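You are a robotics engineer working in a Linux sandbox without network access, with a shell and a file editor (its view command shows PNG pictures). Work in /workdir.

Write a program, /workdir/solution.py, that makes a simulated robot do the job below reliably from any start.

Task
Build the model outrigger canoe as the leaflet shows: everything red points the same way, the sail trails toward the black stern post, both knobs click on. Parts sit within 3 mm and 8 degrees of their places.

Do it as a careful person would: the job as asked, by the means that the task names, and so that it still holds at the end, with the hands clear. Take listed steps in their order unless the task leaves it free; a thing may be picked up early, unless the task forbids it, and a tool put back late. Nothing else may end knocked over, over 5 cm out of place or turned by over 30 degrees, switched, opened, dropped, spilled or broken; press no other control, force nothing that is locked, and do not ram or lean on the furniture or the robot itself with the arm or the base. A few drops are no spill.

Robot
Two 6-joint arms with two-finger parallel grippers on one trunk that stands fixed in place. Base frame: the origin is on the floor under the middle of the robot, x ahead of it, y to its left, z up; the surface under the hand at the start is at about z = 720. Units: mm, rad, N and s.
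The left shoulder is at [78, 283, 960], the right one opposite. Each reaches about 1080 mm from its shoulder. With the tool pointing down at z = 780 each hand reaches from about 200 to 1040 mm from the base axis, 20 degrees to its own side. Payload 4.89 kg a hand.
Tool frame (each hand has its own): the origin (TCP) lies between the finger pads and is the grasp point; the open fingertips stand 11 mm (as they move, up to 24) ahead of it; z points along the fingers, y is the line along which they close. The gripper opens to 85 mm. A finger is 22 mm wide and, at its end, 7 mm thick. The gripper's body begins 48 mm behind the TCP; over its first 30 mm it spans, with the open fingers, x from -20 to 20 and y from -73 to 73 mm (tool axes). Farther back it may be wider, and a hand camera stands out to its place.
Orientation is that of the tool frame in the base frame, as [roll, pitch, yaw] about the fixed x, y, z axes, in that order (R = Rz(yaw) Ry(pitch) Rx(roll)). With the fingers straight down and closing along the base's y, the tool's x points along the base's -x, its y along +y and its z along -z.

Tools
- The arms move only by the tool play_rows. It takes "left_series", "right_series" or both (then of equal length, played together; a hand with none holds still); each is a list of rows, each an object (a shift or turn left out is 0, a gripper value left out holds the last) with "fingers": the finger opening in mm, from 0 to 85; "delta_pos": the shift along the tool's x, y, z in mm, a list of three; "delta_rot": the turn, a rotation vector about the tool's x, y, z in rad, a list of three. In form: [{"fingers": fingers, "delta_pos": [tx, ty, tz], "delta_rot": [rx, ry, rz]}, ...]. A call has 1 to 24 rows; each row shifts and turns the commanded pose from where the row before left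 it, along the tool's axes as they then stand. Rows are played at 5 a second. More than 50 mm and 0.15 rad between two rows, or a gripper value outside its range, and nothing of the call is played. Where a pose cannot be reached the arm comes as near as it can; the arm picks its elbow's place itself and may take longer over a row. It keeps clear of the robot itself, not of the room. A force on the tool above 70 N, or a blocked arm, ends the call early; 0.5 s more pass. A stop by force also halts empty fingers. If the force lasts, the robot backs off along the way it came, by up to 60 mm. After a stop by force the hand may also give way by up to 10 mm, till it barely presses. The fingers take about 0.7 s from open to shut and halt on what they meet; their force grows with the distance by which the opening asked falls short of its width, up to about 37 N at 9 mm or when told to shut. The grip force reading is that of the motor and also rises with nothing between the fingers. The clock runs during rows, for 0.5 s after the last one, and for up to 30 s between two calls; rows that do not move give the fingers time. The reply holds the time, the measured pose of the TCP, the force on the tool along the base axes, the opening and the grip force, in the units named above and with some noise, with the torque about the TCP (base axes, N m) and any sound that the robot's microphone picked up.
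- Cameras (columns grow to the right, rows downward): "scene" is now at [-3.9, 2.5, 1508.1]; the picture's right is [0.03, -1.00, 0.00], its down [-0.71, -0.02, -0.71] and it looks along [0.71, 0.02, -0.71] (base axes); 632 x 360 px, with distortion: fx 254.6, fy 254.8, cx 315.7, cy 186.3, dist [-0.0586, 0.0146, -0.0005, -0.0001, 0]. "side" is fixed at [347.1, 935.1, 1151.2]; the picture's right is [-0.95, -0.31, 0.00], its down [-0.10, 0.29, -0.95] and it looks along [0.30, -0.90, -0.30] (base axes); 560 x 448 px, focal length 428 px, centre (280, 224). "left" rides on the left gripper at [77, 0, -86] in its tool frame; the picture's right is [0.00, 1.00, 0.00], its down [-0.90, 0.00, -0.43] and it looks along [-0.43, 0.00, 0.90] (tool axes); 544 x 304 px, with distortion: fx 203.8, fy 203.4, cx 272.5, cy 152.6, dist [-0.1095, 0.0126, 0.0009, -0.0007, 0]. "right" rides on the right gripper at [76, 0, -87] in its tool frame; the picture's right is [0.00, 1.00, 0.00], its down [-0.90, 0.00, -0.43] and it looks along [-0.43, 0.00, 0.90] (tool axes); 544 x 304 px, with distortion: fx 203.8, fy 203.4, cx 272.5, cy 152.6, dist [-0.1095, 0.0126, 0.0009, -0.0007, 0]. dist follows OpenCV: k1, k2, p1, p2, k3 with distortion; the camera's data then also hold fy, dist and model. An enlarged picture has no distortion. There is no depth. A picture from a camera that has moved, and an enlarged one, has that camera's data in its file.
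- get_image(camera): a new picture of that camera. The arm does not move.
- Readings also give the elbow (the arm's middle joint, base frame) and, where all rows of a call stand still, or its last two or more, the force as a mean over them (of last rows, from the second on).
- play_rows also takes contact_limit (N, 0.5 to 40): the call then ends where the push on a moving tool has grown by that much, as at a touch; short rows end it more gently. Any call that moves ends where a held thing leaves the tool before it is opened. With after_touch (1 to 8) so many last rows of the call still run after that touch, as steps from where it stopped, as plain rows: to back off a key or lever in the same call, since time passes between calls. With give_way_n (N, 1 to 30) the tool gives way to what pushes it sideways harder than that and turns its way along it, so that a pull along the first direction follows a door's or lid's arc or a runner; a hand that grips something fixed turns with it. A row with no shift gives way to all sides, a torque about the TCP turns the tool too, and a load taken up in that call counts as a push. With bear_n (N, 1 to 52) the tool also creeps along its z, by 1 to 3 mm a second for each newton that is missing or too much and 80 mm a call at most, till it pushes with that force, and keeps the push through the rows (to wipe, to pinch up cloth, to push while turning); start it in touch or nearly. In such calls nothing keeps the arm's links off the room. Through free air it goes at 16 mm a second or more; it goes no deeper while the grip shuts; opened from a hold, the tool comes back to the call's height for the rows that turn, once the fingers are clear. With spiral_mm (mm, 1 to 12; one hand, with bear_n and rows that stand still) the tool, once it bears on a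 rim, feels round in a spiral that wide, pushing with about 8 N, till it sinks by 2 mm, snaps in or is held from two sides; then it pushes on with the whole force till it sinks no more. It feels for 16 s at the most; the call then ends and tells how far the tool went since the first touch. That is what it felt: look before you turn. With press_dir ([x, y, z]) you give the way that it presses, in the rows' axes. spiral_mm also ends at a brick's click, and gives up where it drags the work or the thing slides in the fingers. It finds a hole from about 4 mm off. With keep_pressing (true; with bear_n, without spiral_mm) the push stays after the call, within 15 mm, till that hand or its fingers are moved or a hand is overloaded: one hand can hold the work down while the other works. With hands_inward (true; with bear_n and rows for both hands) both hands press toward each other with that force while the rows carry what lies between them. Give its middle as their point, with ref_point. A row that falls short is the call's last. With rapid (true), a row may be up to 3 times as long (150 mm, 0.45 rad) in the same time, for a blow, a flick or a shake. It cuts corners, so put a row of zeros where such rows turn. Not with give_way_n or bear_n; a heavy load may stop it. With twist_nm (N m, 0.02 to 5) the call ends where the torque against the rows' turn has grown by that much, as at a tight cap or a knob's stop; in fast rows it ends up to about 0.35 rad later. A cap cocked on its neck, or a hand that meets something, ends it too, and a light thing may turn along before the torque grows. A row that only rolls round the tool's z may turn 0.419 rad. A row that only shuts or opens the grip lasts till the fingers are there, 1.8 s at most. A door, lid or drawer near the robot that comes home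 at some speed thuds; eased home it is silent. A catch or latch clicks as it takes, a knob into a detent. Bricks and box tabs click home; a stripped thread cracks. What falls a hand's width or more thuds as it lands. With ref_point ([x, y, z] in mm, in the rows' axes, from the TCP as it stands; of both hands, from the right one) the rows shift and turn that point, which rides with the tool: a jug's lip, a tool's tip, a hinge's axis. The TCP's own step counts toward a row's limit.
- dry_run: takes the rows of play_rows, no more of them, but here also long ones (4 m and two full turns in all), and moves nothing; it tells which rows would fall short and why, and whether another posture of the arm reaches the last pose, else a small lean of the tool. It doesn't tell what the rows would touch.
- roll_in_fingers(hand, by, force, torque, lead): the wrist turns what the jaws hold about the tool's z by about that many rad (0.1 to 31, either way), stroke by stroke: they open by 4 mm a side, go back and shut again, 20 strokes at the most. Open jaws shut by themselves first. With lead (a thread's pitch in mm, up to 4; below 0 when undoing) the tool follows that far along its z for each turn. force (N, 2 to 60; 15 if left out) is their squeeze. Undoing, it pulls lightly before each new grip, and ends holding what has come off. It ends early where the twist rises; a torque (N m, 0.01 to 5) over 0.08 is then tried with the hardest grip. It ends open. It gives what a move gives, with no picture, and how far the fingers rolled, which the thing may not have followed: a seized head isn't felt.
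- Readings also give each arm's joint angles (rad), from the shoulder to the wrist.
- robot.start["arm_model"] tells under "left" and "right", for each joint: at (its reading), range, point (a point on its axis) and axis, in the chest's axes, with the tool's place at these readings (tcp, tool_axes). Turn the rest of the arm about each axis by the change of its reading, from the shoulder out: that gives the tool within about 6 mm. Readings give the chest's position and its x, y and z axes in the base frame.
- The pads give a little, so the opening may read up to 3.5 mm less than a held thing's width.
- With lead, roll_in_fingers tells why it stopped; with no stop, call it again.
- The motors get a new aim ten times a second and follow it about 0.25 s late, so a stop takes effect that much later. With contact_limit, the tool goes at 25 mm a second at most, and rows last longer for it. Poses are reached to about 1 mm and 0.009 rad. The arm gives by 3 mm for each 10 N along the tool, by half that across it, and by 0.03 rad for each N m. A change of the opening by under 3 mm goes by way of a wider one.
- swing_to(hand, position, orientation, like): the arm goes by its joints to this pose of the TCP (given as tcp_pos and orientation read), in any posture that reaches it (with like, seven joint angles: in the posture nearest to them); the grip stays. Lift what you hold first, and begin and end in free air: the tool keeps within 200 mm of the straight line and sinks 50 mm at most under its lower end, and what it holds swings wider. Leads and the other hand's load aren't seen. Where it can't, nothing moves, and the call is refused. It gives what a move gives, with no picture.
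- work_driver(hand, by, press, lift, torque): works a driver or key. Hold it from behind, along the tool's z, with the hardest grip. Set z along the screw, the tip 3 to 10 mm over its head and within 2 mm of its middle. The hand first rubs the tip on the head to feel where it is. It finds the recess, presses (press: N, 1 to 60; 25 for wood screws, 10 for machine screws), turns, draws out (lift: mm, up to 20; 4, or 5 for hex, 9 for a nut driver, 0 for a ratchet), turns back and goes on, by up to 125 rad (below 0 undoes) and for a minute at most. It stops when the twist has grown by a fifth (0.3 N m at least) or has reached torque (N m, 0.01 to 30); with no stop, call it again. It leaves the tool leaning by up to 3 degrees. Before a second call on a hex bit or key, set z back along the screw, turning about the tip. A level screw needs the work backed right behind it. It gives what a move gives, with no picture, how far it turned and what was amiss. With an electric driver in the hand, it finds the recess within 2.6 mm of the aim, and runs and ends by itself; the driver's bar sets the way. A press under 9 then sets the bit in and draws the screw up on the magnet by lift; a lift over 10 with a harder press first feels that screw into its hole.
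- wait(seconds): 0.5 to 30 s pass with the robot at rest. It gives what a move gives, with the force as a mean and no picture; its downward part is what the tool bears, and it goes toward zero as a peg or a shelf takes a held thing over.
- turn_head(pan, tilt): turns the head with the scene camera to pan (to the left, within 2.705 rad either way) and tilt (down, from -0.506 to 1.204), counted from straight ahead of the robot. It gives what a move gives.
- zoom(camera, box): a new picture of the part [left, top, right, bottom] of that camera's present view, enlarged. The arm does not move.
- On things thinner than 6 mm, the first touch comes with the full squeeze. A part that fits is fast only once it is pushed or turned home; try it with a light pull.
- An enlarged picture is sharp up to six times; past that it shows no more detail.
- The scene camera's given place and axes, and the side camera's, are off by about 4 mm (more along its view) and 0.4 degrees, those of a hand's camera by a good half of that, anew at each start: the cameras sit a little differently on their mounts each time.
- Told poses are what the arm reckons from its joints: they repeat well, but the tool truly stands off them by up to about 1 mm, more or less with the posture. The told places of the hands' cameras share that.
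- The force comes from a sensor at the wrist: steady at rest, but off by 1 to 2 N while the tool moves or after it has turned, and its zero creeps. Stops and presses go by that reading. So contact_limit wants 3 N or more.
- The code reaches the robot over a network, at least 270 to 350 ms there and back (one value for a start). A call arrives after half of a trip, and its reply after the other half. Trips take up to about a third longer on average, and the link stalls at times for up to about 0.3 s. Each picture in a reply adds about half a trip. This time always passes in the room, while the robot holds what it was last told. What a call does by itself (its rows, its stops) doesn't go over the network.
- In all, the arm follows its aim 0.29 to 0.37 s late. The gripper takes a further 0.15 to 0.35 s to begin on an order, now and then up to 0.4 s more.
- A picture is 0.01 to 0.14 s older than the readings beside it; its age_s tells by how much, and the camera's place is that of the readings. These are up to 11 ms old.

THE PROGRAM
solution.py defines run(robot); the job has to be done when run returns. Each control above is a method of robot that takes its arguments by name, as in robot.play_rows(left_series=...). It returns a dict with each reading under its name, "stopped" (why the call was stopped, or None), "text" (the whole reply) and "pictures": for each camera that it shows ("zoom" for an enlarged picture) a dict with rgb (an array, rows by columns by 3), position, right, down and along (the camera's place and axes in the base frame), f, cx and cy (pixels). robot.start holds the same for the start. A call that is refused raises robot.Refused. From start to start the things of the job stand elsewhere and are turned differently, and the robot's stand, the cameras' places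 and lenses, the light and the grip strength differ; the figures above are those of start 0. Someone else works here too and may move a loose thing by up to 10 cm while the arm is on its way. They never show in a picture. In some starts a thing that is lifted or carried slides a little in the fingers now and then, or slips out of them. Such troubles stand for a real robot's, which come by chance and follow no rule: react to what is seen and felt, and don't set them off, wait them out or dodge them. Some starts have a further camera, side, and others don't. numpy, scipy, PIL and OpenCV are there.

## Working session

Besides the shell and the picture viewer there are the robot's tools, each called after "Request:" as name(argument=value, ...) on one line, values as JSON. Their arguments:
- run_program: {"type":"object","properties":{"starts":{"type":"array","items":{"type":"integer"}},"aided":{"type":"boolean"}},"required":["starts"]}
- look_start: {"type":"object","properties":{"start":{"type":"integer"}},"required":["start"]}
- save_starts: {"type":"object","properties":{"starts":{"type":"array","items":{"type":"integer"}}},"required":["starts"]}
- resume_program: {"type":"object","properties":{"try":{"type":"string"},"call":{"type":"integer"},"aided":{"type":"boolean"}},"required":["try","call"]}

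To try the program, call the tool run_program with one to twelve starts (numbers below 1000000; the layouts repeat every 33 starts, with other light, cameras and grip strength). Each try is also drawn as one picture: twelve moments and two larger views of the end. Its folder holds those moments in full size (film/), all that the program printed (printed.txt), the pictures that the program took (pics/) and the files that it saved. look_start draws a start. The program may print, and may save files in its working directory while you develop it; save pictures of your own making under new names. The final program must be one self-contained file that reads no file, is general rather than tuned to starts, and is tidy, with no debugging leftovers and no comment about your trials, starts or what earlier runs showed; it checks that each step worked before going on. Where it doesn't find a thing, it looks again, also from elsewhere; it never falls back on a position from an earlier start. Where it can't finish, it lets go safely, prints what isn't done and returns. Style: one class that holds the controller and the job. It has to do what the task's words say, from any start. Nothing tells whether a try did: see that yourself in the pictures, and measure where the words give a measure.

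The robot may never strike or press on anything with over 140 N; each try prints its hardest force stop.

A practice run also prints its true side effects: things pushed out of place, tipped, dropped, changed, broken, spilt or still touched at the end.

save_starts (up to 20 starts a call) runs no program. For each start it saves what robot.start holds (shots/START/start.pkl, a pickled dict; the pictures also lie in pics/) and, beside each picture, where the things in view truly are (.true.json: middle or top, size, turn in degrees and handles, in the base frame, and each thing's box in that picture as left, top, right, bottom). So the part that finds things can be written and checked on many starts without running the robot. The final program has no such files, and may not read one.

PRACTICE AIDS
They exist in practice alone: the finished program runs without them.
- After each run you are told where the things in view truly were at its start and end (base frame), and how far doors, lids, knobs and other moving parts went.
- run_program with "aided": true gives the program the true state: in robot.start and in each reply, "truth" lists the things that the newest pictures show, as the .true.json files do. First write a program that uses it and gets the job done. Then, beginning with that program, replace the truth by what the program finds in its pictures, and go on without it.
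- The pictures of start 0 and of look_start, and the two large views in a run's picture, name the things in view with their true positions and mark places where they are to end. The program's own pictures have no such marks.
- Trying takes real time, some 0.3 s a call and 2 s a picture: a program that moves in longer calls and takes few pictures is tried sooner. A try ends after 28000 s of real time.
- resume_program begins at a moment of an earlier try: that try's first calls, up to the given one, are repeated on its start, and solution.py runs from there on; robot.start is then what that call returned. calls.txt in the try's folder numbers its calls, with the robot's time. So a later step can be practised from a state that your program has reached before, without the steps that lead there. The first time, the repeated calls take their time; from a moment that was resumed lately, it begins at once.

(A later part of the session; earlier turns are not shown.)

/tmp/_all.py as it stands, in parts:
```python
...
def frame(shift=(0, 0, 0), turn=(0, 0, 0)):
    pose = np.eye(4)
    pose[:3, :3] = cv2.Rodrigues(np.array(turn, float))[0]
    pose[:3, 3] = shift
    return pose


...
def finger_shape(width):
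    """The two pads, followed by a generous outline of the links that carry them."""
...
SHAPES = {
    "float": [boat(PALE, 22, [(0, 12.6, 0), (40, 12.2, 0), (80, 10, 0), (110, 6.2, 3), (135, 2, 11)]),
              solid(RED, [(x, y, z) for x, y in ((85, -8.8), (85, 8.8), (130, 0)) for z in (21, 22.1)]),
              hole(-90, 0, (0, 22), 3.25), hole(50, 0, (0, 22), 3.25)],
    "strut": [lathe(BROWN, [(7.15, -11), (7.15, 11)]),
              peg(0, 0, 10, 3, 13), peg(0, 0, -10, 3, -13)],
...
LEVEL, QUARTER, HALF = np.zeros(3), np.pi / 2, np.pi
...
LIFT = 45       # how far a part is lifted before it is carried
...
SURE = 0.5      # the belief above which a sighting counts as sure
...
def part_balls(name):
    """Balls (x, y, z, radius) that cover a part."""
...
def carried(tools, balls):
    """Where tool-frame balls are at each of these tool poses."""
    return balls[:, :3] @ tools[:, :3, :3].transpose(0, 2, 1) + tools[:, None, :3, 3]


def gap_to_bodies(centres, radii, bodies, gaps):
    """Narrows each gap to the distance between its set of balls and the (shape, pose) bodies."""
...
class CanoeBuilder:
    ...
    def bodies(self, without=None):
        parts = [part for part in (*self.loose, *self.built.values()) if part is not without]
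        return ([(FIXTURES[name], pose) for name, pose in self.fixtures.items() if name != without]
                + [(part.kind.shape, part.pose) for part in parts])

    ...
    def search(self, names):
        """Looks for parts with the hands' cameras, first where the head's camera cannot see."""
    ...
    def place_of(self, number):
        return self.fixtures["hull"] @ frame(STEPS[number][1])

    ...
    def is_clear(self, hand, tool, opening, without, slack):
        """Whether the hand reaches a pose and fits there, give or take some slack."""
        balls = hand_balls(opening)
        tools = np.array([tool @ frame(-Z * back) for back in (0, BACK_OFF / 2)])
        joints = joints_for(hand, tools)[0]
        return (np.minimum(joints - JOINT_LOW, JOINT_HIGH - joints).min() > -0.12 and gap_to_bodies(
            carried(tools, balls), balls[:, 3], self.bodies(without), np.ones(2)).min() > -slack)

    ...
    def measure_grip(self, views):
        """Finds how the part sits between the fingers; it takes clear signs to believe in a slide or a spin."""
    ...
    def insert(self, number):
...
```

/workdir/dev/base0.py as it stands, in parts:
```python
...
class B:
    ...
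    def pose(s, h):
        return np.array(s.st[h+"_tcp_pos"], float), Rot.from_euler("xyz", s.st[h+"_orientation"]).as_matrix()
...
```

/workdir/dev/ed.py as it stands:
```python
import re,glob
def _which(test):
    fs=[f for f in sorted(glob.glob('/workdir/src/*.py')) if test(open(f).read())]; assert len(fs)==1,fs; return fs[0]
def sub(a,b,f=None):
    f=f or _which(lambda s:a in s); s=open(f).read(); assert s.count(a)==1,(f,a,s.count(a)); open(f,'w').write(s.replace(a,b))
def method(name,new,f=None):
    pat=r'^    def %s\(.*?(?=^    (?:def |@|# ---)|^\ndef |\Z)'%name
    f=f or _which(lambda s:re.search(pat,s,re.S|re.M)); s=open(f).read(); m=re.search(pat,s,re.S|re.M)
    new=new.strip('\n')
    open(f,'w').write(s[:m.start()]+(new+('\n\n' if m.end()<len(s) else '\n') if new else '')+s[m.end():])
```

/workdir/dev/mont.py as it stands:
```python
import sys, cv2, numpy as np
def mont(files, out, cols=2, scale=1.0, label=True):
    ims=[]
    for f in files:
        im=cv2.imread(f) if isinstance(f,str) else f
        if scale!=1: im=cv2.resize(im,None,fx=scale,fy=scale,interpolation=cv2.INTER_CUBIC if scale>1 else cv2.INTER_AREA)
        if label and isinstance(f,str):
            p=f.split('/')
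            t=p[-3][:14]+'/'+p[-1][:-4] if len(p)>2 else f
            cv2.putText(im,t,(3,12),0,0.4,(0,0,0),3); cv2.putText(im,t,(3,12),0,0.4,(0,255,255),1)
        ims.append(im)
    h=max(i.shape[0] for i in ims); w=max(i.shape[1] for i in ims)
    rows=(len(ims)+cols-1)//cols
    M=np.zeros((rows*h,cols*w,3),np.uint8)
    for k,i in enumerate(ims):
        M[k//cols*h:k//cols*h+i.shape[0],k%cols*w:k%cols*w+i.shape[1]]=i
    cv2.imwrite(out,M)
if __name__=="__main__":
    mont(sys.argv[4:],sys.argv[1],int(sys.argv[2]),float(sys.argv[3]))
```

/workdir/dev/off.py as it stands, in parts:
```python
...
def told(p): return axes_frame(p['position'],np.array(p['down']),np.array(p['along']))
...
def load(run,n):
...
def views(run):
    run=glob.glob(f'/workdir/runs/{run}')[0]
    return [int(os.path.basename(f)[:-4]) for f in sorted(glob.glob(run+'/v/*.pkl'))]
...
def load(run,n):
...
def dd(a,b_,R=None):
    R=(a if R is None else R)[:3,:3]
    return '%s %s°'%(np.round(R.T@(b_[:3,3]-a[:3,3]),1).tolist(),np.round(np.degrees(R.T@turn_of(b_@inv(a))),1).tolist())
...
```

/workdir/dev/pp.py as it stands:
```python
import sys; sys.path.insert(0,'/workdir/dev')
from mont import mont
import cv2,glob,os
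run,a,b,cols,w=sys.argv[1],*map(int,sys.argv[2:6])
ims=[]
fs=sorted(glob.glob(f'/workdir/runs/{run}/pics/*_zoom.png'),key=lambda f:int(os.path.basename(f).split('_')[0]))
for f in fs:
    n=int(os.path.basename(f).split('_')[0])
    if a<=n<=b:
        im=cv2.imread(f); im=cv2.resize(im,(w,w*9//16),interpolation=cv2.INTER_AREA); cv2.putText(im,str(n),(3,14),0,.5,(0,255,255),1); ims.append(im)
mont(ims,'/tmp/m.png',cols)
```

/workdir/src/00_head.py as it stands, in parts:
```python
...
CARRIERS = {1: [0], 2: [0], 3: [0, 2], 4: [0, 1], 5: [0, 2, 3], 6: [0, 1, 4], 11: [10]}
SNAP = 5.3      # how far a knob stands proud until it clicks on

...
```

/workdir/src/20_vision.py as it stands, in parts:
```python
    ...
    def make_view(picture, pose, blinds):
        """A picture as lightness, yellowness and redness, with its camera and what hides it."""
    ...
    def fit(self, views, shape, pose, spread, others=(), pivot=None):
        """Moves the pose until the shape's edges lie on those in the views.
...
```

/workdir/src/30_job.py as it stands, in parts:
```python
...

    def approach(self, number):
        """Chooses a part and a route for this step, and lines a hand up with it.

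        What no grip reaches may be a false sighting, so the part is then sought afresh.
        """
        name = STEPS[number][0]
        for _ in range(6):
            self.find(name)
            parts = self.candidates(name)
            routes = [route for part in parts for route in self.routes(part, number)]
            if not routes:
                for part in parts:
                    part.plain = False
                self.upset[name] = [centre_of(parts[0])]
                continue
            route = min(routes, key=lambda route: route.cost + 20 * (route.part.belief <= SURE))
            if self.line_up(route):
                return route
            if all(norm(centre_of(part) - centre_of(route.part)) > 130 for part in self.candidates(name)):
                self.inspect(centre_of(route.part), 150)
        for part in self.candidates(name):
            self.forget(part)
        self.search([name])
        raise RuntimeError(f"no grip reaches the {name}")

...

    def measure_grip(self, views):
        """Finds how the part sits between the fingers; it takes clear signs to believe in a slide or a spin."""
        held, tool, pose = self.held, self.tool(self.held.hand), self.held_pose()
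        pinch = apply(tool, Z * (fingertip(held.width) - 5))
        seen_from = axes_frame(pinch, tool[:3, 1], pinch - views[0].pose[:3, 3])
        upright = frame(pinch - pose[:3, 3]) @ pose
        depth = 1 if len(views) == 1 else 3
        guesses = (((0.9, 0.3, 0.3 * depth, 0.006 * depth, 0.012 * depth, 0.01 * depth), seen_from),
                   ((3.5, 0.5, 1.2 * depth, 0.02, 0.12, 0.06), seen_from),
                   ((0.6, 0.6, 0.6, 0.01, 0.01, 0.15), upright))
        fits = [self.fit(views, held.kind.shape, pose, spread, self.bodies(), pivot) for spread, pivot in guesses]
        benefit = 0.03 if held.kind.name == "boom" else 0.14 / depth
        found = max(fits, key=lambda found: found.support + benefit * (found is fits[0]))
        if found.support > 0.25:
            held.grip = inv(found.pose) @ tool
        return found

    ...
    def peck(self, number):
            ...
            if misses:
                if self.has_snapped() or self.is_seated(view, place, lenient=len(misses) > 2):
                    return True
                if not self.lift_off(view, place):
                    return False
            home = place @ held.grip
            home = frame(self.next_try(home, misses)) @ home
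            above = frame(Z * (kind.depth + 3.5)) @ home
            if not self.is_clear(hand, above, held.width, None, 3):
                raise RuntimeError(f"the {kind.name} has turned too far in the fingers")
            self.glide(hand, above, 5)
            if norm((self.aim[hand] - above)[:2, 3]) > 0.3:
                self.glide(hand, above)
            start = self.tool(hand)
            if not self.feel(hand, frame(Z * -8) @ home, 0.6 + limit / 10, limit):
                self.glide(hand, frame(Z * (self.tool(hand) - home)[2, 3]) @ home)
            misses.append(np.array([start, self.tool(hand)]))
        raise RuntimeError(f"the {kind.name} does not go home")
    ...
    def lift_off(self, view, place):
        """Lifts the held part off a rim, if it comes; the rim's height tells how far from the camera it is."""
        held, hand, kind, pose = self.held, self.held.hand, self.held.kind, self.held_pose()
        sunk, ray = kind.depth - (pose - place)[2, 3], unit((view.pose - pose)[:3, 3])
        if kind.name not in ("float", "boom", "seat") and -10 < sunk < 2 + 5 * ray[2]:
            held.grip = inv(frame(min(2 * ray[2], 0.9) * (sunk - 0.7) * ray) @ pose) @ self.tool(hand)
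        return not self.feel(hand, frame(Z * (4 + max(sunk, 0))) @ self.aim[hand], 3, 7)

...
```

View /tmp/m.png

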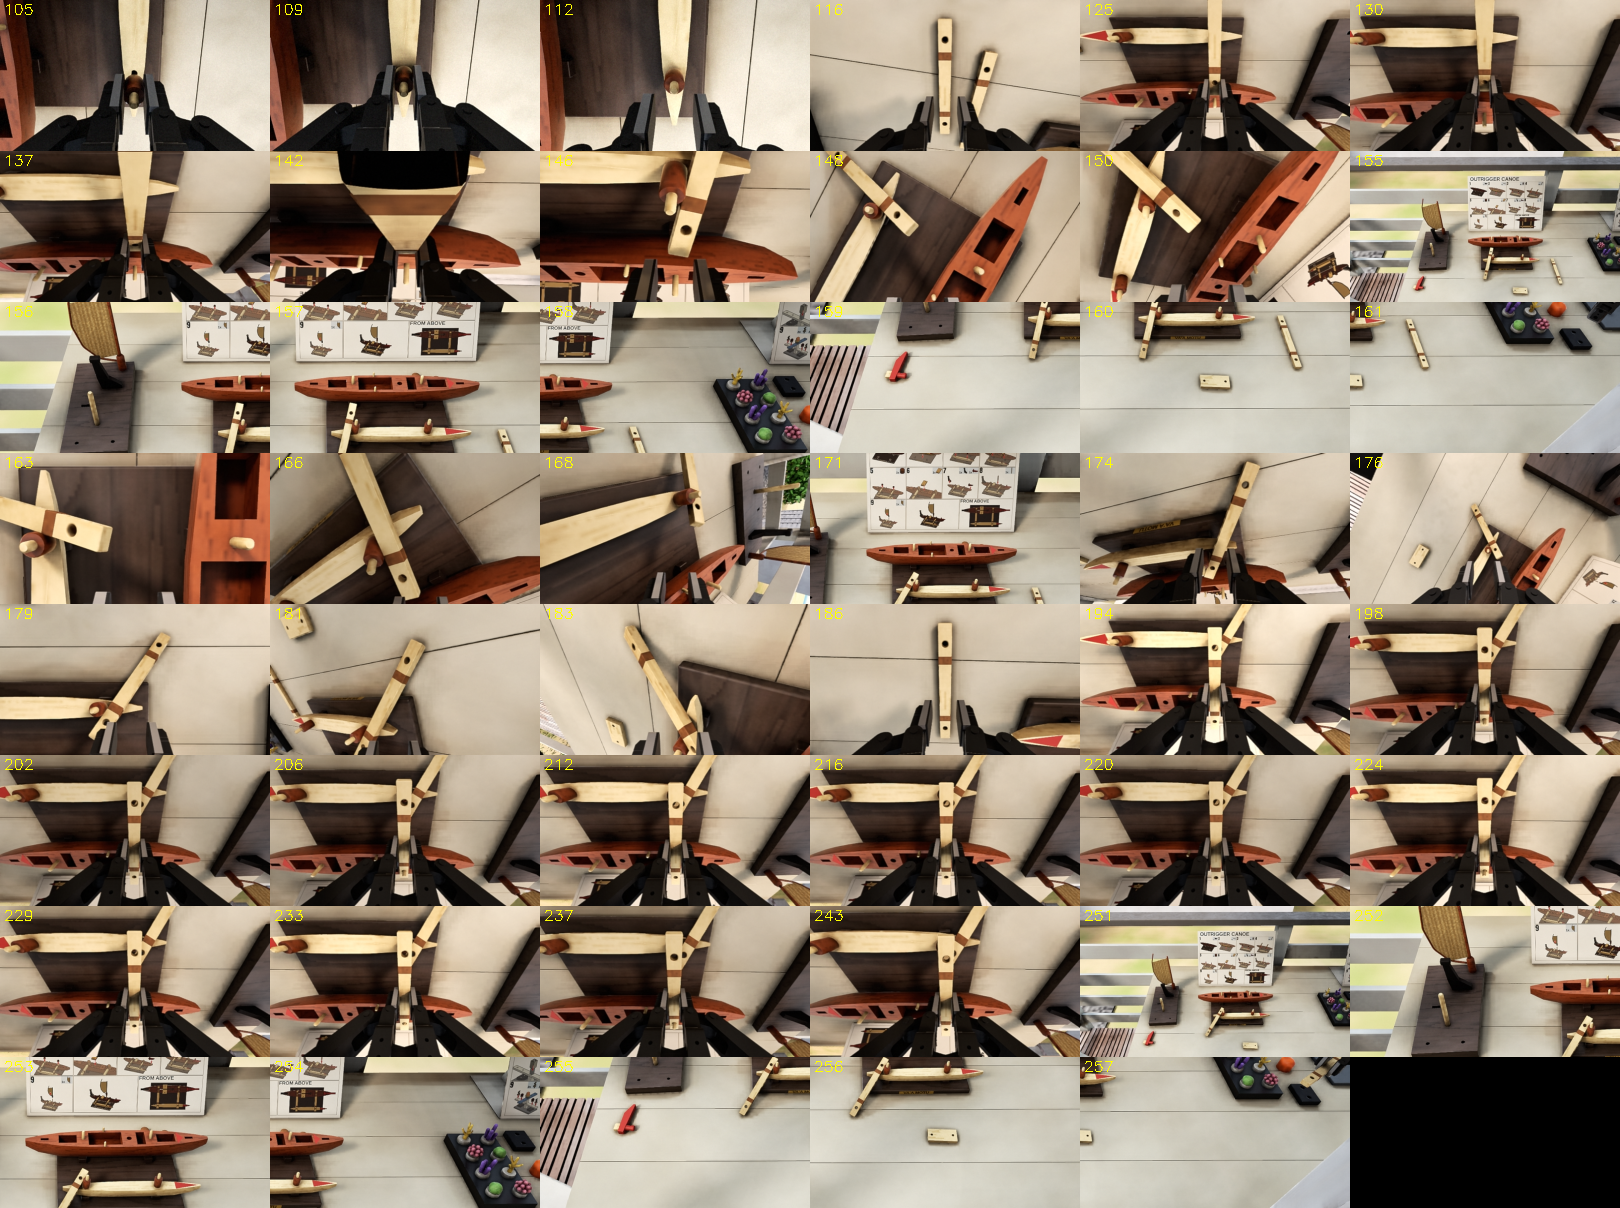

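```bash
cd /workdir && python3 dev/pp.py 032_start176 258 470 8 200; sed -n 95,125p runs/032_start176/calls.txt | tr '\n' ';'
```

```text
95 236.1 s play_rows;96 237.8 s play_rows;97 238.1 s zoom;98 240.0 s play_rows;99 245.3 s play_rows;100 246.6 s play_rows;101 246.9 s zoom;102 250.4 s play_rows;103 252.1 s play_rows;104 253.4 s play_rows;105 258.7 s play_rows;106 260.0 s play_rows;107 260.3 s zoom;108 263.4 s play_rows;109 265.1 s play_rows;110 266.4 s play_rows;111 271.6 s play_rows;112 271.9 s zoom;113 274.0 s play_rows;114 276.3 s play_rows;115 276.6 s zoom;116 280.8 s play_rows;117 281.1 s zoom;118 284.3 s play_rows;119 284.6 s zoom;120 290.3 s play_rows;121 291.6 s turn_head;122 291.9 s get_image;123 292.4 s zoom;124 293.8 s zoom;125 295.1 s zoom;
```

View /tmp/m.png

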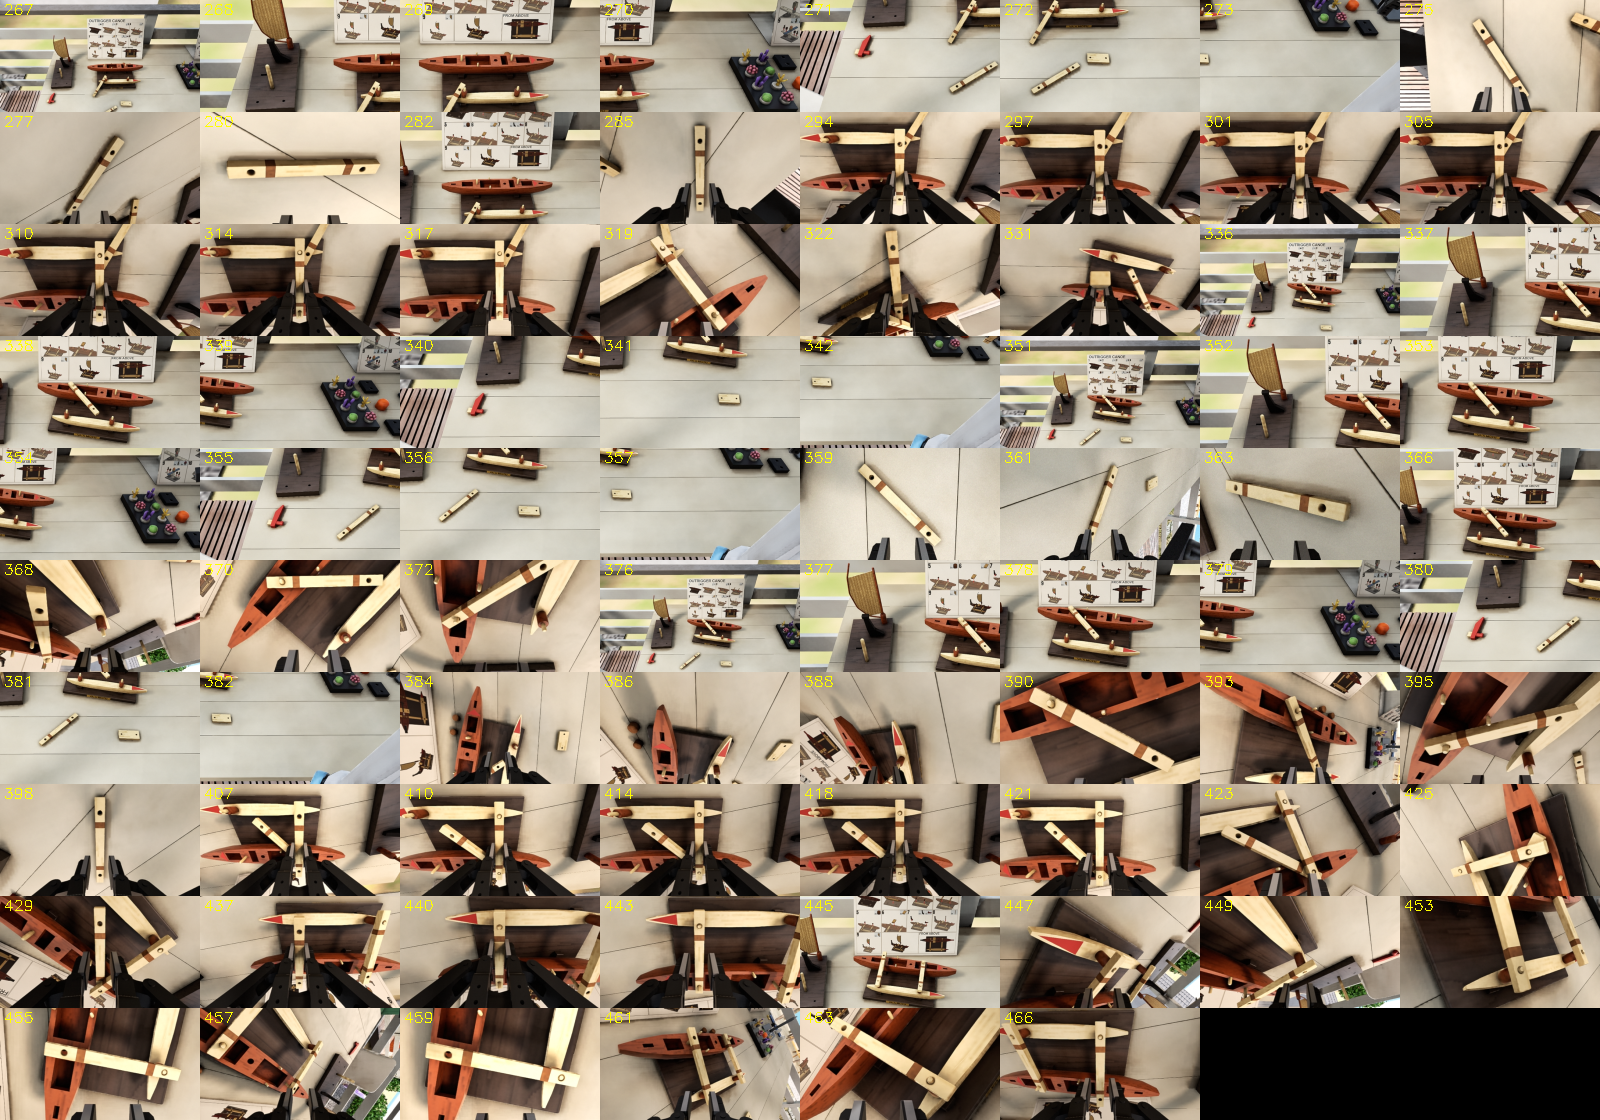

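```bash
cd /workdir && cat > /tmp/a.py <<'E'
import sys; sys.path.insert(0,'/workdir/dev')
from mont import mont
import cv2
ims=[cv2.resize(cv2.imread(f'runs/032_start176/pics/{n}_zoom.png'),(520,292)) for n in (116,125,130,186,194,137)]
mont(ims,'/tmp/m.png',3)
E
python3 /tmp/a.py; sed -n 84,100p runs/032_start176/calls.txt | tr '\n' ';'; cat > /tmp/b.py <<'E'
import glob,re,collections,numpy as np
S=collections.defaultdict(list)
for f in glob.glob('/workdir/runs/0[23][0-9]_*/log.txt'):
    if int(f.split('/')[-2][:3])<23: continue
    k=None
    for l in open(f):
        m=re.search(r'STEP \d+ (.*)',l)
        if m: k=m.group(1)
        m=re.search(r'^\[(\d+).* hand .*° s([\d.]+) w .* err \[(.*?)\]',l)
        if m and k: S[k].append((float(m.group(2)),round(float(np.linalg.norm([float(x) for x in m.group(3).split()])),1),f.split('/')[-2],int(m.group(1))))
for k,v in S.items():
    v.sort(); print(k,len(v),np.percentile([x[0] for x in v],[5,25,50]).round(2),v[:9])
E
python3 /tmp/b.py
```

```text
84 211.1 s play_rows;85 213.4 s play_rows;86 213.7 s zoom;87 219.4 s play_rows;88 222.4 s play_rows;89 222.7 s zoom;90 224.4 s play_rows;91 226.9 s play_rows;92 228.8 s play_rows;93 230.7 s play_rows;94 232.2 s play_rows;95 236.1 s play_rows;96 237.8 s play_rows;97 238.1 s zoom;98 240.0 s play_rows;99 245.3 s play_rows;100 246.6 s play_rows;float 37 [0.87 0.89 0.91] [(0.83, 0.7, '030_start138', 73), (0.86, 0.8, '023_start31', 122), (0.87, 0.2, '023_start21', 43), (0.87, 1.0, '023_start31', 118), (0.88, 0.4, '023_start21', 46), (0.88, 0.6, '030_start138', 85), (0.88, 0.8, '030_start137', 40), (0.88, 1.1, '030_start137', 37), (0.89, 0.4, '030_start138', 82)]
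strut 101 [0.23 0.36 0.44] [(0.2, 11.1, '030_start134', 473), (0.2, 11.1, '030_start134', 493), (0.21, 11.3, '030_start134', 481), (0.21, 11.9, '030_start134', 485), (0.22, 9.5, '030_start134', 384), (0.23, 10.8, '030_start134', 501), (0.23, 11.5, '030_start134', 477), (0.23, 12.0, '030_start134', 497), (0.24, 8.3, '030_start134', 469)]
boom 78 [0.74 0.77 0.81] [(0.73, 0.1, '030_start134', 561), (0.73, 1.3, '030_start134', 306), (0.74, 1.2, '023_start64', 165), (0.74, 1.2, '030_start134', 298), (0.74, 1.5, '030_start134', 282), (0.75, 0.7, '023_start97', 153), (0.75, 0.9, '023_start31', 231), (0.76, 0.5, '030_start163', 102), (0.76, 0.6, '030_start137', 122)]
knob 64 [0.56 0.61 0.64] [(0.4, 0.2, '030_start137', 179), (0.54, 0.5, '030_start139', 209), (0.54, 0.8, '030_start139', 205), (0.56, 0.4, '030_start117', 209), (0.56, 0.7, '030_start117', 206), (0.57, 0.6, '030_start138', 196), (0.57, 0.8, '030_start163', 191), (0.58, 0.8, '030_start137', 182), (0.58, 1.2, '030_start138', 179)]
seat 33 [0.72 0.81 0.83] [(0.68, 0.8, '023_start21', 172), (0.7, 0.4, '030_start137', 196), (0.73, 0.5, '023_start21', 175), (0.75, 0.8, '030_start163', 208), (0.78, 1.4, '030_start136', 356), (0.79, 0.9, '030_start117', 223), (0.79, 1.6, '030_start135', 216), (0.8, 1.1, '030_start163', 211), (0.81, 0.4, '023_start26', 195)]
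prow board 67 [0.56 0.6  0.63] [(0.51, 1.1, '030_start137', 234), (0.53, 0.7, '030_start140', 231), (0.54, 1.0, '030_start140', 234), (0.56, 0.9, '030_start137', 230), (0.57, 0.6, '023_start26', 234), (0.58, 0.3, '023_start26', 237), (0.58, 0.4, '023_start31', 320), (0.58, 0.5, '023_start31', 317), (0.58, 1.0, '023_start59', 236)]
stern post 38 [0.48 0.73 0.76] [(0.4, 1.5, '030_start137', 294), (0.45, 0.8, '030_start137', 297), (0.48, 1.2, '030_start143', 302), (0.5, 1.2, '030_start143', 299), (0.58, 0.4, '030_start137', 285), (0.67, 0.4, '030_start117', 312), (0.68, 0.9, '030_start140', 256), (0.69, 1.4, '030_start138', 263), (0.72, 2.1, '030_start140', 252)]
mast 32 [0.69 0.74 0.76] [(0.64, 0.2, '030_start163', 315), (0.66, 0.7, '030_start163', 312), (0.71, 0.5, '023_start64', 294), (0.73, 0.4, '030_start140', 387), (0.73, 1.0, '023_start59', 296), (0.73, 1.0, '030_start143', 320), (0.74, 0.6, '030_start134', 691), (0.74, 0.9, '030_start139', 316), (0.74, 1.3, '023_start31', 357)]
sail 86 [0.39 0.45 0.66] [(0.29, 17.4, '023_start64', 313), (0.3, 16.7, '023_start31', 408), (0.33, 15.1, '023_start31', 422), (0.36, 25.4, '023_start97', 317), (0.39, 20.9, '023_start31', 401), (0.4, 1.7, '030_start163', 334), (0.4, 2.0, '030_start163', 339), (0.4, 3.7, '030_start163', 344), (0.4, 18.7, '023_start31', 376)]
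```

View /tmp/m.png

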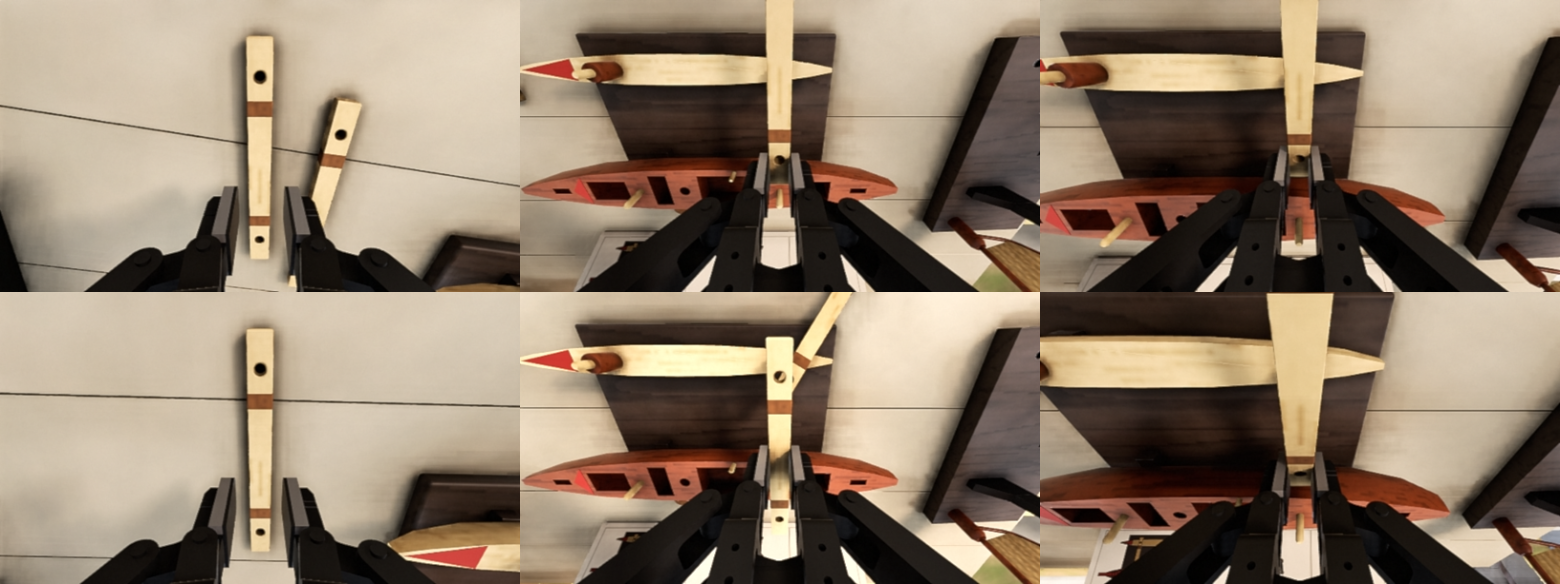

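```bash
cd /workdir && cat > /tmp/a.py <<'E'
exec(open('/workdir/dev/off.py').read())
import json
b,v0,d=load('030_start137',122); b.upset={}; b.trail=[]
hand=b.held.hand; print(hand,b.held.kind.name,b.held.grip[:3,3])
b.loose=[]; b.built={}; b.fixtures={'hull':frame((785,-130,720),Z*-QUARTER)}
def V(n):
    p=json.load(open(f'runs/032_start176/pics/{n}_zoom.json')); p['rgb']=cv2.imread(f'runs/032_start176/pics/{n}_zoom.png')[:,:,::-1].copy()
    P=told(p); T=P@inv(b.mount[hand])
    return b.make_view(p,P,[(finger_shape(14),T)]),T
v,T=V(194); pose=frame(Z*31)@b.place_of(3)
for play in (4,2,1): f=b.fit([v],SHAPES['boom'],pose,(play,play,play,.02,.02,.02),b.bodies()); pose=f.pose; print(f.support)
G=inv(pose)@T
for n in (194,198,202,125,130,137):
    v,T=V(n); b.tool=lambda h,T=T:T; b.held.grip=G.copy()
    f=b.measure_grip([v]); print(n,round(f.support,2),dd(T@inv(G),f.pose))
v,T=V(194)
for s in (3,6,9,12,16,20,30,45,-6,-9,-12,-20,-40):
    b.tool=lambda h,T=T:T; b.held.grip=frame(Y*s)@G
    f=b.measure_grip([v]); print('shift',s,round(f.support,2),dd(T@inv(G),f.pose))
E
OMP_NUM_THREADS=1 python3 /tmp/a.py; cat src/20_vision.py | sed -n '/def fit(/,$p'
```

```text
left boom [ 0.    0.31 21.15]
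0.786623168937174
0.7843637942079151
0.7843814114270041
194 0.78 [-0.0, -0.0, 0.0] [-0.0, 0.0, -0.0]°
198 0.8 [0.1, 0.1, 0.3] [-4.9, 0.0, -0.1]°
202 0.77 [0.0, 0.2, 0.3] [-1.2, 0.0, -0.1]°
125 0.49 [-0.1, 3.2, 3.0] [8.5, -0.1, 0.1]°
130 0.47 [0.0, 0.6, 1.3] [-12.8, 0.0, -0.0]°
137 0.27 [0.5, -0.2, -0.0] [-0.0, 0.0, 4.2]°
shift 3 0.79 [0.0, -0.0, 0.2] [-0.1, -0.0, 0.0]°
shift 6 0.59 [-0.0, -4.0, 1.7] [2.3, -0.0, 0.0]°
shift 9 0.58 [-0.0, -4.1, 2.1] [2.0, -0.1, 0.1]°
shift 12 0.58 [-0.0, -4.2, 2.4] [1.7, -0.1, 0.1]°
shift 16 0.47 [-0.0, -16.0, -0.0] [0.1, -0.0, 0.0]°
shift 20 0.49 [-0.0, -19.4, 0.4] [0.0, -0.0, 0.0]°
shift 30 0.46 [0.0, -30.4, -0.3] [0.0, -0.0, 0.0]°
shift 45 0.53 [0.0, -45.8, -0.4] [0.0, -0.0, 0.1]°
shift -6 0.79 [0.0, 0.2, -0.5] [0.3, 0.0, -0.0]°
shift -9 0.72 [0.0, 1.4, -2.2] [1.5, 0.1, -0.0]°
shift -12 0.48 [-0.0, 12.4, 0.4] [0.3, -0.0, 0.0]°
shift -20 0.52 [-0.0, 19.5, -0.3] [-0.0, -0.0, 0.1]°
shift -40 0.5 [-0.2, 42.2, 4.9] [3.9, -0.1, 0.2]°
    def fit(self, views, shape, pose, spread, others=(), pivot=None):
        """Moves the pose until the shape's edges lie on those in the views.

        spread holds the pose's uncertainty along and about the pivot's axes. The result gives
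        the pose, the share of the edge points that were found and how many were looked for.
        """
        spread = np.array(spread, float)
        pivot = frame(apply(pose, middle_of(shape))) if pivot is None else pivot
        radius = norm(apply(pose, corners_of(shape)) - pivot[:3, 3], axis=1).mean()
        scale = max(view.f / norm(view.pose[:3, 3] - apply(pose, middle_of(shape))) for view in views)
        play = 2.5 * scale * np.hypot(spread[:3].max(), spread[3:].max() * radius)
        change, found = np.zeros(6), SimpleNamespace(pose=pose, support=0.0, count=0)
        for share in (1, 0.25, 0) if play > 16 else (1, 0):
            reach = int(np.clip(play * share, 4, 110))
            evidence = [self.edge_evidence(view, shape, found.pose, others, pivot @ frame(change[:3]), reach)
                        for view in views]
            if not any(evidence):
                return SimpleNamespace(pose=pose, support=0.0, count=0)
            lever, peaks, places, worth = map(np.concatenate, zip(*filter(None, evidence)))
            step = self.best_shift(lever, peaks, spread * share) if share else np.zeros(6)
            index = np.arange(len(lever))
            for slack in (1.6, 1.2, 1.0, 1.0):
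                nearness = peaks * np.exp(-0.5 * ((places - (lever @ step)[:, None]) / slack) ** 2)
                nearest = nearness.argmax(1)
                trust = nearness[index, nearest] * worth * min(1, 15 / len(lever)) / (0.07 + (0.22 * scale) ** 2)
                step = np.linalg.solve(lever.T * trust @ lever + np.diag(spread ** -2),
                                       lever.T * trust @ places[index, nearest] - change / spread ** 2)
            change += step
            found = SimpleNamespace(pose=pivot @ frame(change[:3], change[3:]) @ inv(pivot) @ pose,
                                    support=nearness.max(1).sum() / worth.sum(), count=len(lever))
        return found
```

```bash
cd /workdir && cat > /tmp/e.py <<'E'
exec(open('/workdir/dev/ed.py').read())
sub('''SNAP = 5.3 ''','''PLANKS = {"float": X, "boom": Y, "seat": Y}    # the parts that lie on two pegs, and their long axes
SNAP = 5.3 ''')
sub('''if kind.name not in ("float", "boom", "seat") and -10''','''if kind.name not in PLANKS and -10''')
sub('''        found = max(fits, key=lambda found: found.support + benefit * (found is fits[0]))
''','''        found = max(fits, key=lambda found: found.support + benefit * (found is fits[0]))
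        if held.kind.name in PLANKS and found.support < 0.8:
            found = self.fit_along(views, held.kind, pose, found)
''')
sub('''    def measure_grip(self, views):
''','''    def fit_along(self, views, kind, pose, rival):
        """The fit of a plank that has shifted along its length, if that clearly beats the rival fit."""
        along = PLANKS[kind.name]
        spread = np.r_[0.5 + 4 * along, 0.01, 0.01, 0.01]
        fits = [self.fit(views, kind.shape, pose @ frame(along * shift), spread, self.bodies(),
                         pose @ frame(along * shift)) for shift in range(-72, 73, 12)]
        found = max(fits, key=lambda found: found.support)
        return found if found.support > rival.support + 0.1 else rival

    def measure_grip(self, views):
''')
sub('''            if not self.is_clear(hand, above, held.width, None, 3):
                raise RuntimeError(f"the {kind.name} has turned too far in the fingers")''','''            if norm((held.grip - grip)[:3, 3]) > 30 or not self.is_clear(hand, above, held.width, None, 3):
                raise RuntimeError(f"the {kind.name} has moved too far in the fingers")''')
sub('''    def approach(self, number):
''','''    def is_in_the_way(self, part, number):
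        """Whether a loose part lies where it would be shut in if this step were done with another."""
        balls, place = part_balls(part.kind.name), [(part.kind.shape, self.place_of(number))]
        return gap_to_bodies(carried(part.pose[None], balls), balls[:, 3] + LIFT, place, np.ones(1))[0] < 0

    def approach(self, number):
''')
sub('''            route = min(routes, key=lambda route: route.cost + 20 * (route.part.belief <= SURE))
''','''            route = min(routes, key=lambda route: route.cost + 20 * (route.part.belief <= SURE)
                        - 30 * self.is_in_the_way(route.part, number))
''')
E
python3 /tmp/e.py && cat > /tmp/a.py <<'E'
exec(open('/workdir/dev/off.py').read())
rng=np.random.default_rng(1); out={}
for r in sys.argv[1:]:
  for n in views(r):
    d=pickle.load(open(f'/workdir/runs/{r}/v/{n:03d}.pkl','rb')); h=d['world']['held']
    if not(h and h['kind'] in PLANKS and 'measure_joint' in d['stack']): continue
    b,v,d=load(r,n); G0=b.held.grip.copy(); t=time.time(); f0=b.measure_grip([v]); t=time.time()-t; G=b.held.grip.copy()
    res=[]
    for s in (rng.uniform(-14,14),rng.uniform(-14,14),rng.uniform(-70,70)*(0.4 if h['kind']=='seat' else 1)):
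        b.held.grip=frame(PLANKS[h['kind']]*s)@G; f=b.measure_grip([v]); res.append((round(s),round(float(norm((b.held.grip-G)[:3,3])),1),round(float(f.support),2)))
    print(r,n,h['kind'],'s%.2f'%f0.support,'moved %.1f'%norm((G-G0)[:3,3]),'t%.1f'%t,res,flush=True)
E
export OMP_NUM_THREADS=1; python3 /tmp/a.py 030_start137 023_start21 030_start163 023_start64 > /tmp/o1 2>&1 & python3 /tmp/a.py 030_start138 030_start117 023_start97 > /tmp/o2 2>&1; wait; cat /tmp/o1 /tmp/o2 | sort -k3,3
```

```text
023_start21 112 boom s0.82 moved 0.3 t0.2 [(-13, 0.1, 0.83), (1, 0.4, 0.83), (-6, 1.8, 0.79)]
023_start21 116 boom s0.85 moved 0.1 t0.2 [(-12, 0.1, 0.86), (4, 0.5, 0.84), (49, 0.1, 0.86)]
023_start21 94 boom s0.83 moved 0.1 t0.2 [(0, 0.2, 0.83), (-11, 0.0, 0.83), (17, 0.0, 0.83)]
023_start21 98 boom s0.85 moved 0.2 t0.2 [(8, 0.0, 0.84), (3, 0.3, 0.84), (58, 0.1, 0.84)]
023_start64 144 boom s0.79 moved 0.1 t0.5 [(9, 0.2, 0.79), (11, 0.2, 0.79), (22, 0.2, 0.79)]
023_start64 148 boom s0.83 moved 0.1 t0.1 [(-7, 0.1, 0.83), (8, 0.1, 0.83), (-40, 0.1, 0.83)]
023_start64 162 boom s0.79 moved 0.1 t0.5 [(9, 4.1, 0.71), (-12, 0.1, 0.79), (46, 0.1, 0.79)]
023_start64 165 boom s0.74 moved 0.7 t0.7 [(-9, 2.3, 0.76), (-3, 1.4, 0.76), (-26, 0.4, 0.75)]
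023_start97 136 boom s0.80 moved 0.2 t1.0 [(-9, 0.1, 0.8), (-12, 0.1, 0.8), (50, 0.1, 0.8)]
023_start97 139 boom s0.82 moved 0.3 t0.1 [(10, 0.1, 0.81), (11, 0.1, 0.81), (-4, 0.1, 0.81)]
023_start97 153 boom s0.75 moved 0.1 t0.6 [(-6, 0.6, 0.74), (-14, 0.3, 0.76), (20, 0.3, 0.76)]
023_start97 156 boom s0.79 moved 0.0 t0.6 [(6, 1.7, 0.76), (9, 0.0, 0.79), (-31, 0.0, 0.8)]
030_start117 146 boom s0.79 moved 0.2 t0.7 [(0, 0.3, 0.8), (-11, 0.3, 0.8), (17, 0.3, 0.8)]
030_start117 149 boom s0.83 moved 0.2 t0.2 [(8, 2.8, 0.75), (3, 0.7, 0.82), (58, 0.2, 0.83)]
030_start117 164 boom s0.82 moved 0.2 t0.2 [(-13, 0.2, 0.82), (1, 0.4, 0.82), (-6, 0.2, 0.82)]
030_start117 167 boom s0.83 moved 0.1 t0.2 [(-12, 0.1, 0.83), (4, 0.5, 0.82), (49, 0.1, 0.83)]
030_start137 122 boom s0.76 moved 0.3 t0.7 [(9, 0.4, 0.78), (-3, 0.4, 0.77), (7, 1.0, 0.76)]
030_start137 126 boom s0.81 moved 0.3 t0.2 [(-13, 0.3, 0.8), (7, 0.3, 0.81), (5, 0.9, 0.8)]
030_start137 140 boom s0.82 moved 0.1 t0.2 [(-5, 0.1, 0.81), (8, 0.1, 0.82), (-28, 0.1, 0.82)]
030_start137 143 boom s0.83 moved 0.1 t0.2 [(-1, 0.4, 0.83), (-10, 0.1, 0.84), (-14, 0.1, 0.84)]
030_start138 133 boom s0.81 moved 0.2 t0.2 [(9, 0.3, 0.82), (-3, 0.3, 0.82), (7, 0.3, 0.82)]
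030_start138 136 boom s0.82 moved 0.2 t0.2 [(-13, 0.3, 0.82), (7, 1.1, 0.81), (5, 0.9, 0.81)]
030_start138 151 boom s0.83 moved 0.3 t0.2 [(-5, 0.0, 0.83), (8, 2.8, 0.77), (-28, 0.2, 0.84)]
030_start138 154 boom s0.82 moved 0.2 t0.2 [(-1, 0.5, 0.82), (-10, 0.1, 0.82), (-14, 0.1, 0.81)]
030_start163 102 boom s0.76 moved 0.6 t0.7 [(-9, 0.4, 0.77), (-12, 0.4, 0.77), (50, 0.3, 0.77)]
030_start163 106 boom s0.81 moved 0.3 t0.2 [(10, 0.3, 0.81), (11, 0.3, 0.81), (-4, 0.2, 0.81)]
030_start163 150 boom s0.77 moved 0.5 t0.7 [(-6, 0.1, 0.78), (-14, 0.3, 0.78), (20, 0.3, 0.78)]
030_start163 153 boom s0.82 moved 0.1 t0.1 [(6, 0.8, 0.8), (9, 0.1, 0.82), (-31, 0.1, 0.82)]
023_start21 43 float s0.87 moved 0.2 t0.1 [(13, 0.1, 0.87), (6, 1.0, 0.85), (6, 0.9, 0.86)]
023_start21 46 float s0.88 moved 0.0 t0.2 [(-6, 0.6, 0.88), (-10, 1.0, 0.87), (66, 0.0, 0.88)]
023_start64 91 float s0.92 moved 0.7 t0.1 [(11, 0.6, 0.94), (-2, 1.3, 0.96), (13, 0.6, 0.94)]
023_start64 95 float s0.94 moved 0.5 t0.1 [(-13, 11.8, 0.87), (5, 0.4, 0.95), (59, 0.4, 0.95)]
023_start97 74 float s0.92 moved 0.1 t0.2 [(-10, 0.1, 0.92), (9, 0.1, 0.92), (26, 0.1, 0.92)]
023_start97 77 float s0.91 moved 0.1 t0.3 [(8, 0.0, 0.91), (-9, 8.9, 0.81), (42, 0.0, 0.91)]
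030_start117 37 float s0.89 moved 0.2 t0.2 [(13, 0.1, 0.91), (6, 0.1, 0.9), (6, 5.3, 0.8)]
030_start117 40 float s0.91 moved 0.2 t0.2 [(-6, 0.3, 0.91), (-10, 5.2, 0.8), (66, 0.1, 0.92)]
030_start137 37 float s0.88 moved 0.1 t0.2 [(0, 0.1, 0.87), (13, 0.0, 0.88), (-50, 0.0, 0.88)]
030_start137 40 float s0.88 moved 0.1 t0.2 [(13, 0.1, 0.89), (-5, 0.1, 0.89), (-11, 0.1, 0.89)]
030_start138 82 float s0.89 moved 0.5 t0.2 [(0, 0.2, 0.89), (13, 0.2, 0.9), (-50, 0.2, 0.9)]
030_start138 85 float s0.88 moved 0.5 t0.2 [(13, 0.3, 0.9), (-5, 0.3, 0.9), (-11, 0.4, 0.89)]
030_start163 49 float s0.89 moved 0.1 t0.2 [(-10, 0.1, 0.89), (9, 0.1, 0.9), (26, 0.1, 0.9)]
030_start163 53 float s0.90 moved 0.0 t0.2 [(8, 0.0, 0.9), (-9, 0.0, 0.9), (42, 0.0, 0.9)]
023_start21 172 seat s0.68 moved 0.2 t1.1 [(3, 0.1, 0.7), (-7, 4.3, 0.67), (19, 0.7, 0.73)]
023_start21 175 seat s0.73 moved 0.2 t1.0 [(0, 0.1, 0.73), (0, 0.1, 0.73), (14, 0.7, 0.77)]
023_start64 222 seat s0.81 moved 0.3 t0.2 [(5, 0.3, 0.82), (-9, 0.3, 0.82), (-6, 0.3, 0.82)]
023_start64 225 seat s0.83 moved 0.2 t0.2 [(-14, 0.2, 0.84), (-7, 0.2, 0.84), (-4, 0.2, 0.84)]
023_start64 229 seat s0.84 moved 0.3 t0.1 [(-11, 0.1, 0.85), (4, 0.1, 0.85), (-7, 0.1, 0.85)]
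023_start97 212 seat s0.82 moved 0.4 t0.2 [(-8, 0.4, 0.85), (4, 0.4, 0.85), (17, 0.4, 0.85)]
023_start97 215 seat s0.86 moved 0.2 t0.1 [(13, 0.2, 0.87), (-10, 0.2, 0.87), (-1, 0.3, 0.83)]
030_start117 223 seat s0.79 moved 0.4 t1.1 [(3, 0.4, 0.83), (-7, 0.4, 0.83), (19, 0.4, 0.83)]
030_start117 226 seat s0.80 moved 0.2 t0.2 [(0, 0.2, 0.81), (0, 0.2, 0.81), (14, 0.2, 0.81)]
030_start137 196 seat s0.70 moved 0.3 t1.1 [(-8, 0.5, 0.76), (-7, 0.5, 0.76), (14, 0.5, 0.76)]
030_start137 199 seat s0.86 moved 0.3 t0.2 [(-6, 0.3, 0.88), (0, 0.2, 0.87), (27, 0.3, 0.88)]
030_start138 213 seat s0.83 moved 1.0 t0.2 [(-8, 0.5, 0.88), (-7, 0.5, 0.88), (14, 0.5, 0.88)]
030_start138 216 seat s0.84 moved 0.3 t0.2 [(-6, 0.2, 0.87), (0, 0.2, 0.83), (27, 0.2, 0.87)]
030_start163 208 seat s0.75 moved 0.7 t1.0 [(-8, 0.5, 0.81), (4, 0.5, 0.81), (17, 0.5, 0.81)]
030_start163 211 seat s0.80 moved 0.2 t0.9 [(13, 0.1, 0.82), (-10, 0.1, 0.82), (-1, 0.3, 0.77)]
```

```bash
cd /workdir && cat > /tmp/e.py <<'E'
exec(open('/workdir/dev/ed.py').read())
sub('''        if held.kind.name in PLANKS and found.support < 0.8:''','''        if held.kind.name in PLANKS:''')
sub('''        return found if found.support > rival.support + 0.1 else rival''','''        shifted = norm((found.pose - rival.pose)[:3, 3]) > 2
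        return found if shifted and found.support > rival.support + 0.04 else rival''')
E
python3 /tmp/e.py; export OMP_NUM_THREADS=1; python3 /tmp/a.py 030_start137 023_start21 030_start163 023_start64 030_start134 > /tmp/o1 2>&1 & python3 /tmp/a.py 030_start138 030_start117 023_start97 030_start135 030_start136 030_start140 > /tmp/o2 2>&1; wait; cat /tmp/o1 /tmp/o2 | python3 -c "
import sys,re
n=0
for l in sys.stdin:
    n+=1; r=eval(l[l.index('['):]); m=float(re.search(r'moved ([\d.]+)',l).group(1))
    if m>1.2 or max(x[1] for x in r)>2: print(l.strip())
print(n)"
```

```text
023_start64 165 boom s0.74 moved 0.7 t0.7 [(-9, 2.3, 0.76), (-3, 1.4, 0.76), (-26, 0.4, 0.75)]
030_start134 271 boom s0.76 moved 2.4 t0.6 [(-12, 0.1, 0.76), (-7, 0.2, 0.76), (37, 0.1, 0.76)]
030_start134 274 boom s0.81 moved 2.3 t0.7 [(6, 0.8, 0.81), (-10, 0.1, 0.81), (-17, 0.1, 0.81)]
030_start135 156 boom s0.83 moved 0.1 t0.6 [(-9, 2.2, 0.8), (-3, 0.4, 0.84), (-26, 0.1, 0.84)]
030_start135 213 seat s0.84 moved 1.7 t0.9 [(5, 0.1, 0.84), (-9, 0.1, 0.84), (-6, 0.1, 0.84)]
030_start136 194 boom s0.81 moved 0.2 t0.7 [(-12, 0.1, 0.8), (-7, 2.3, 0.78), (37, 0.0, 0.82)]
030_start136 353 seat s0.81 moved 2.3 t1.1 [(6, 0.2, 0.82), (-10, 0.2, 0.82), (-7, 0.2, 0.82)]
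101
```

```bash
cd /workdir && grep -h "^\[271 \|^\[274 " runs/030_start134/log.txt | cut -c1-90; grep -h "^\[353 " runs/030_start136/log.txt | cut -c1-90; python3 dev/pp.py 032_start169 0 85 5 320
```

```text
[271 t=791 c=293]  hand [0.1,0.1,-2.4] [0.1,0.5,-0.1]° s0.76 w 14.0 err0 [ 0.5  0.4 -1.7] 
[274 t=797 c=293]  hand [-0.4,0.0,-1.0] [-0.1,5.9,0.1]° s0.80 w 14.0 err0 [-0.5 -0.1  0.1]
[353 t=972 c=279]  hand [-1.4,-0.1,1.3] [0.0,2.3,0.0]° s0.81 w 61.9 err0 [ 0.3 -0.   0.4] 
```

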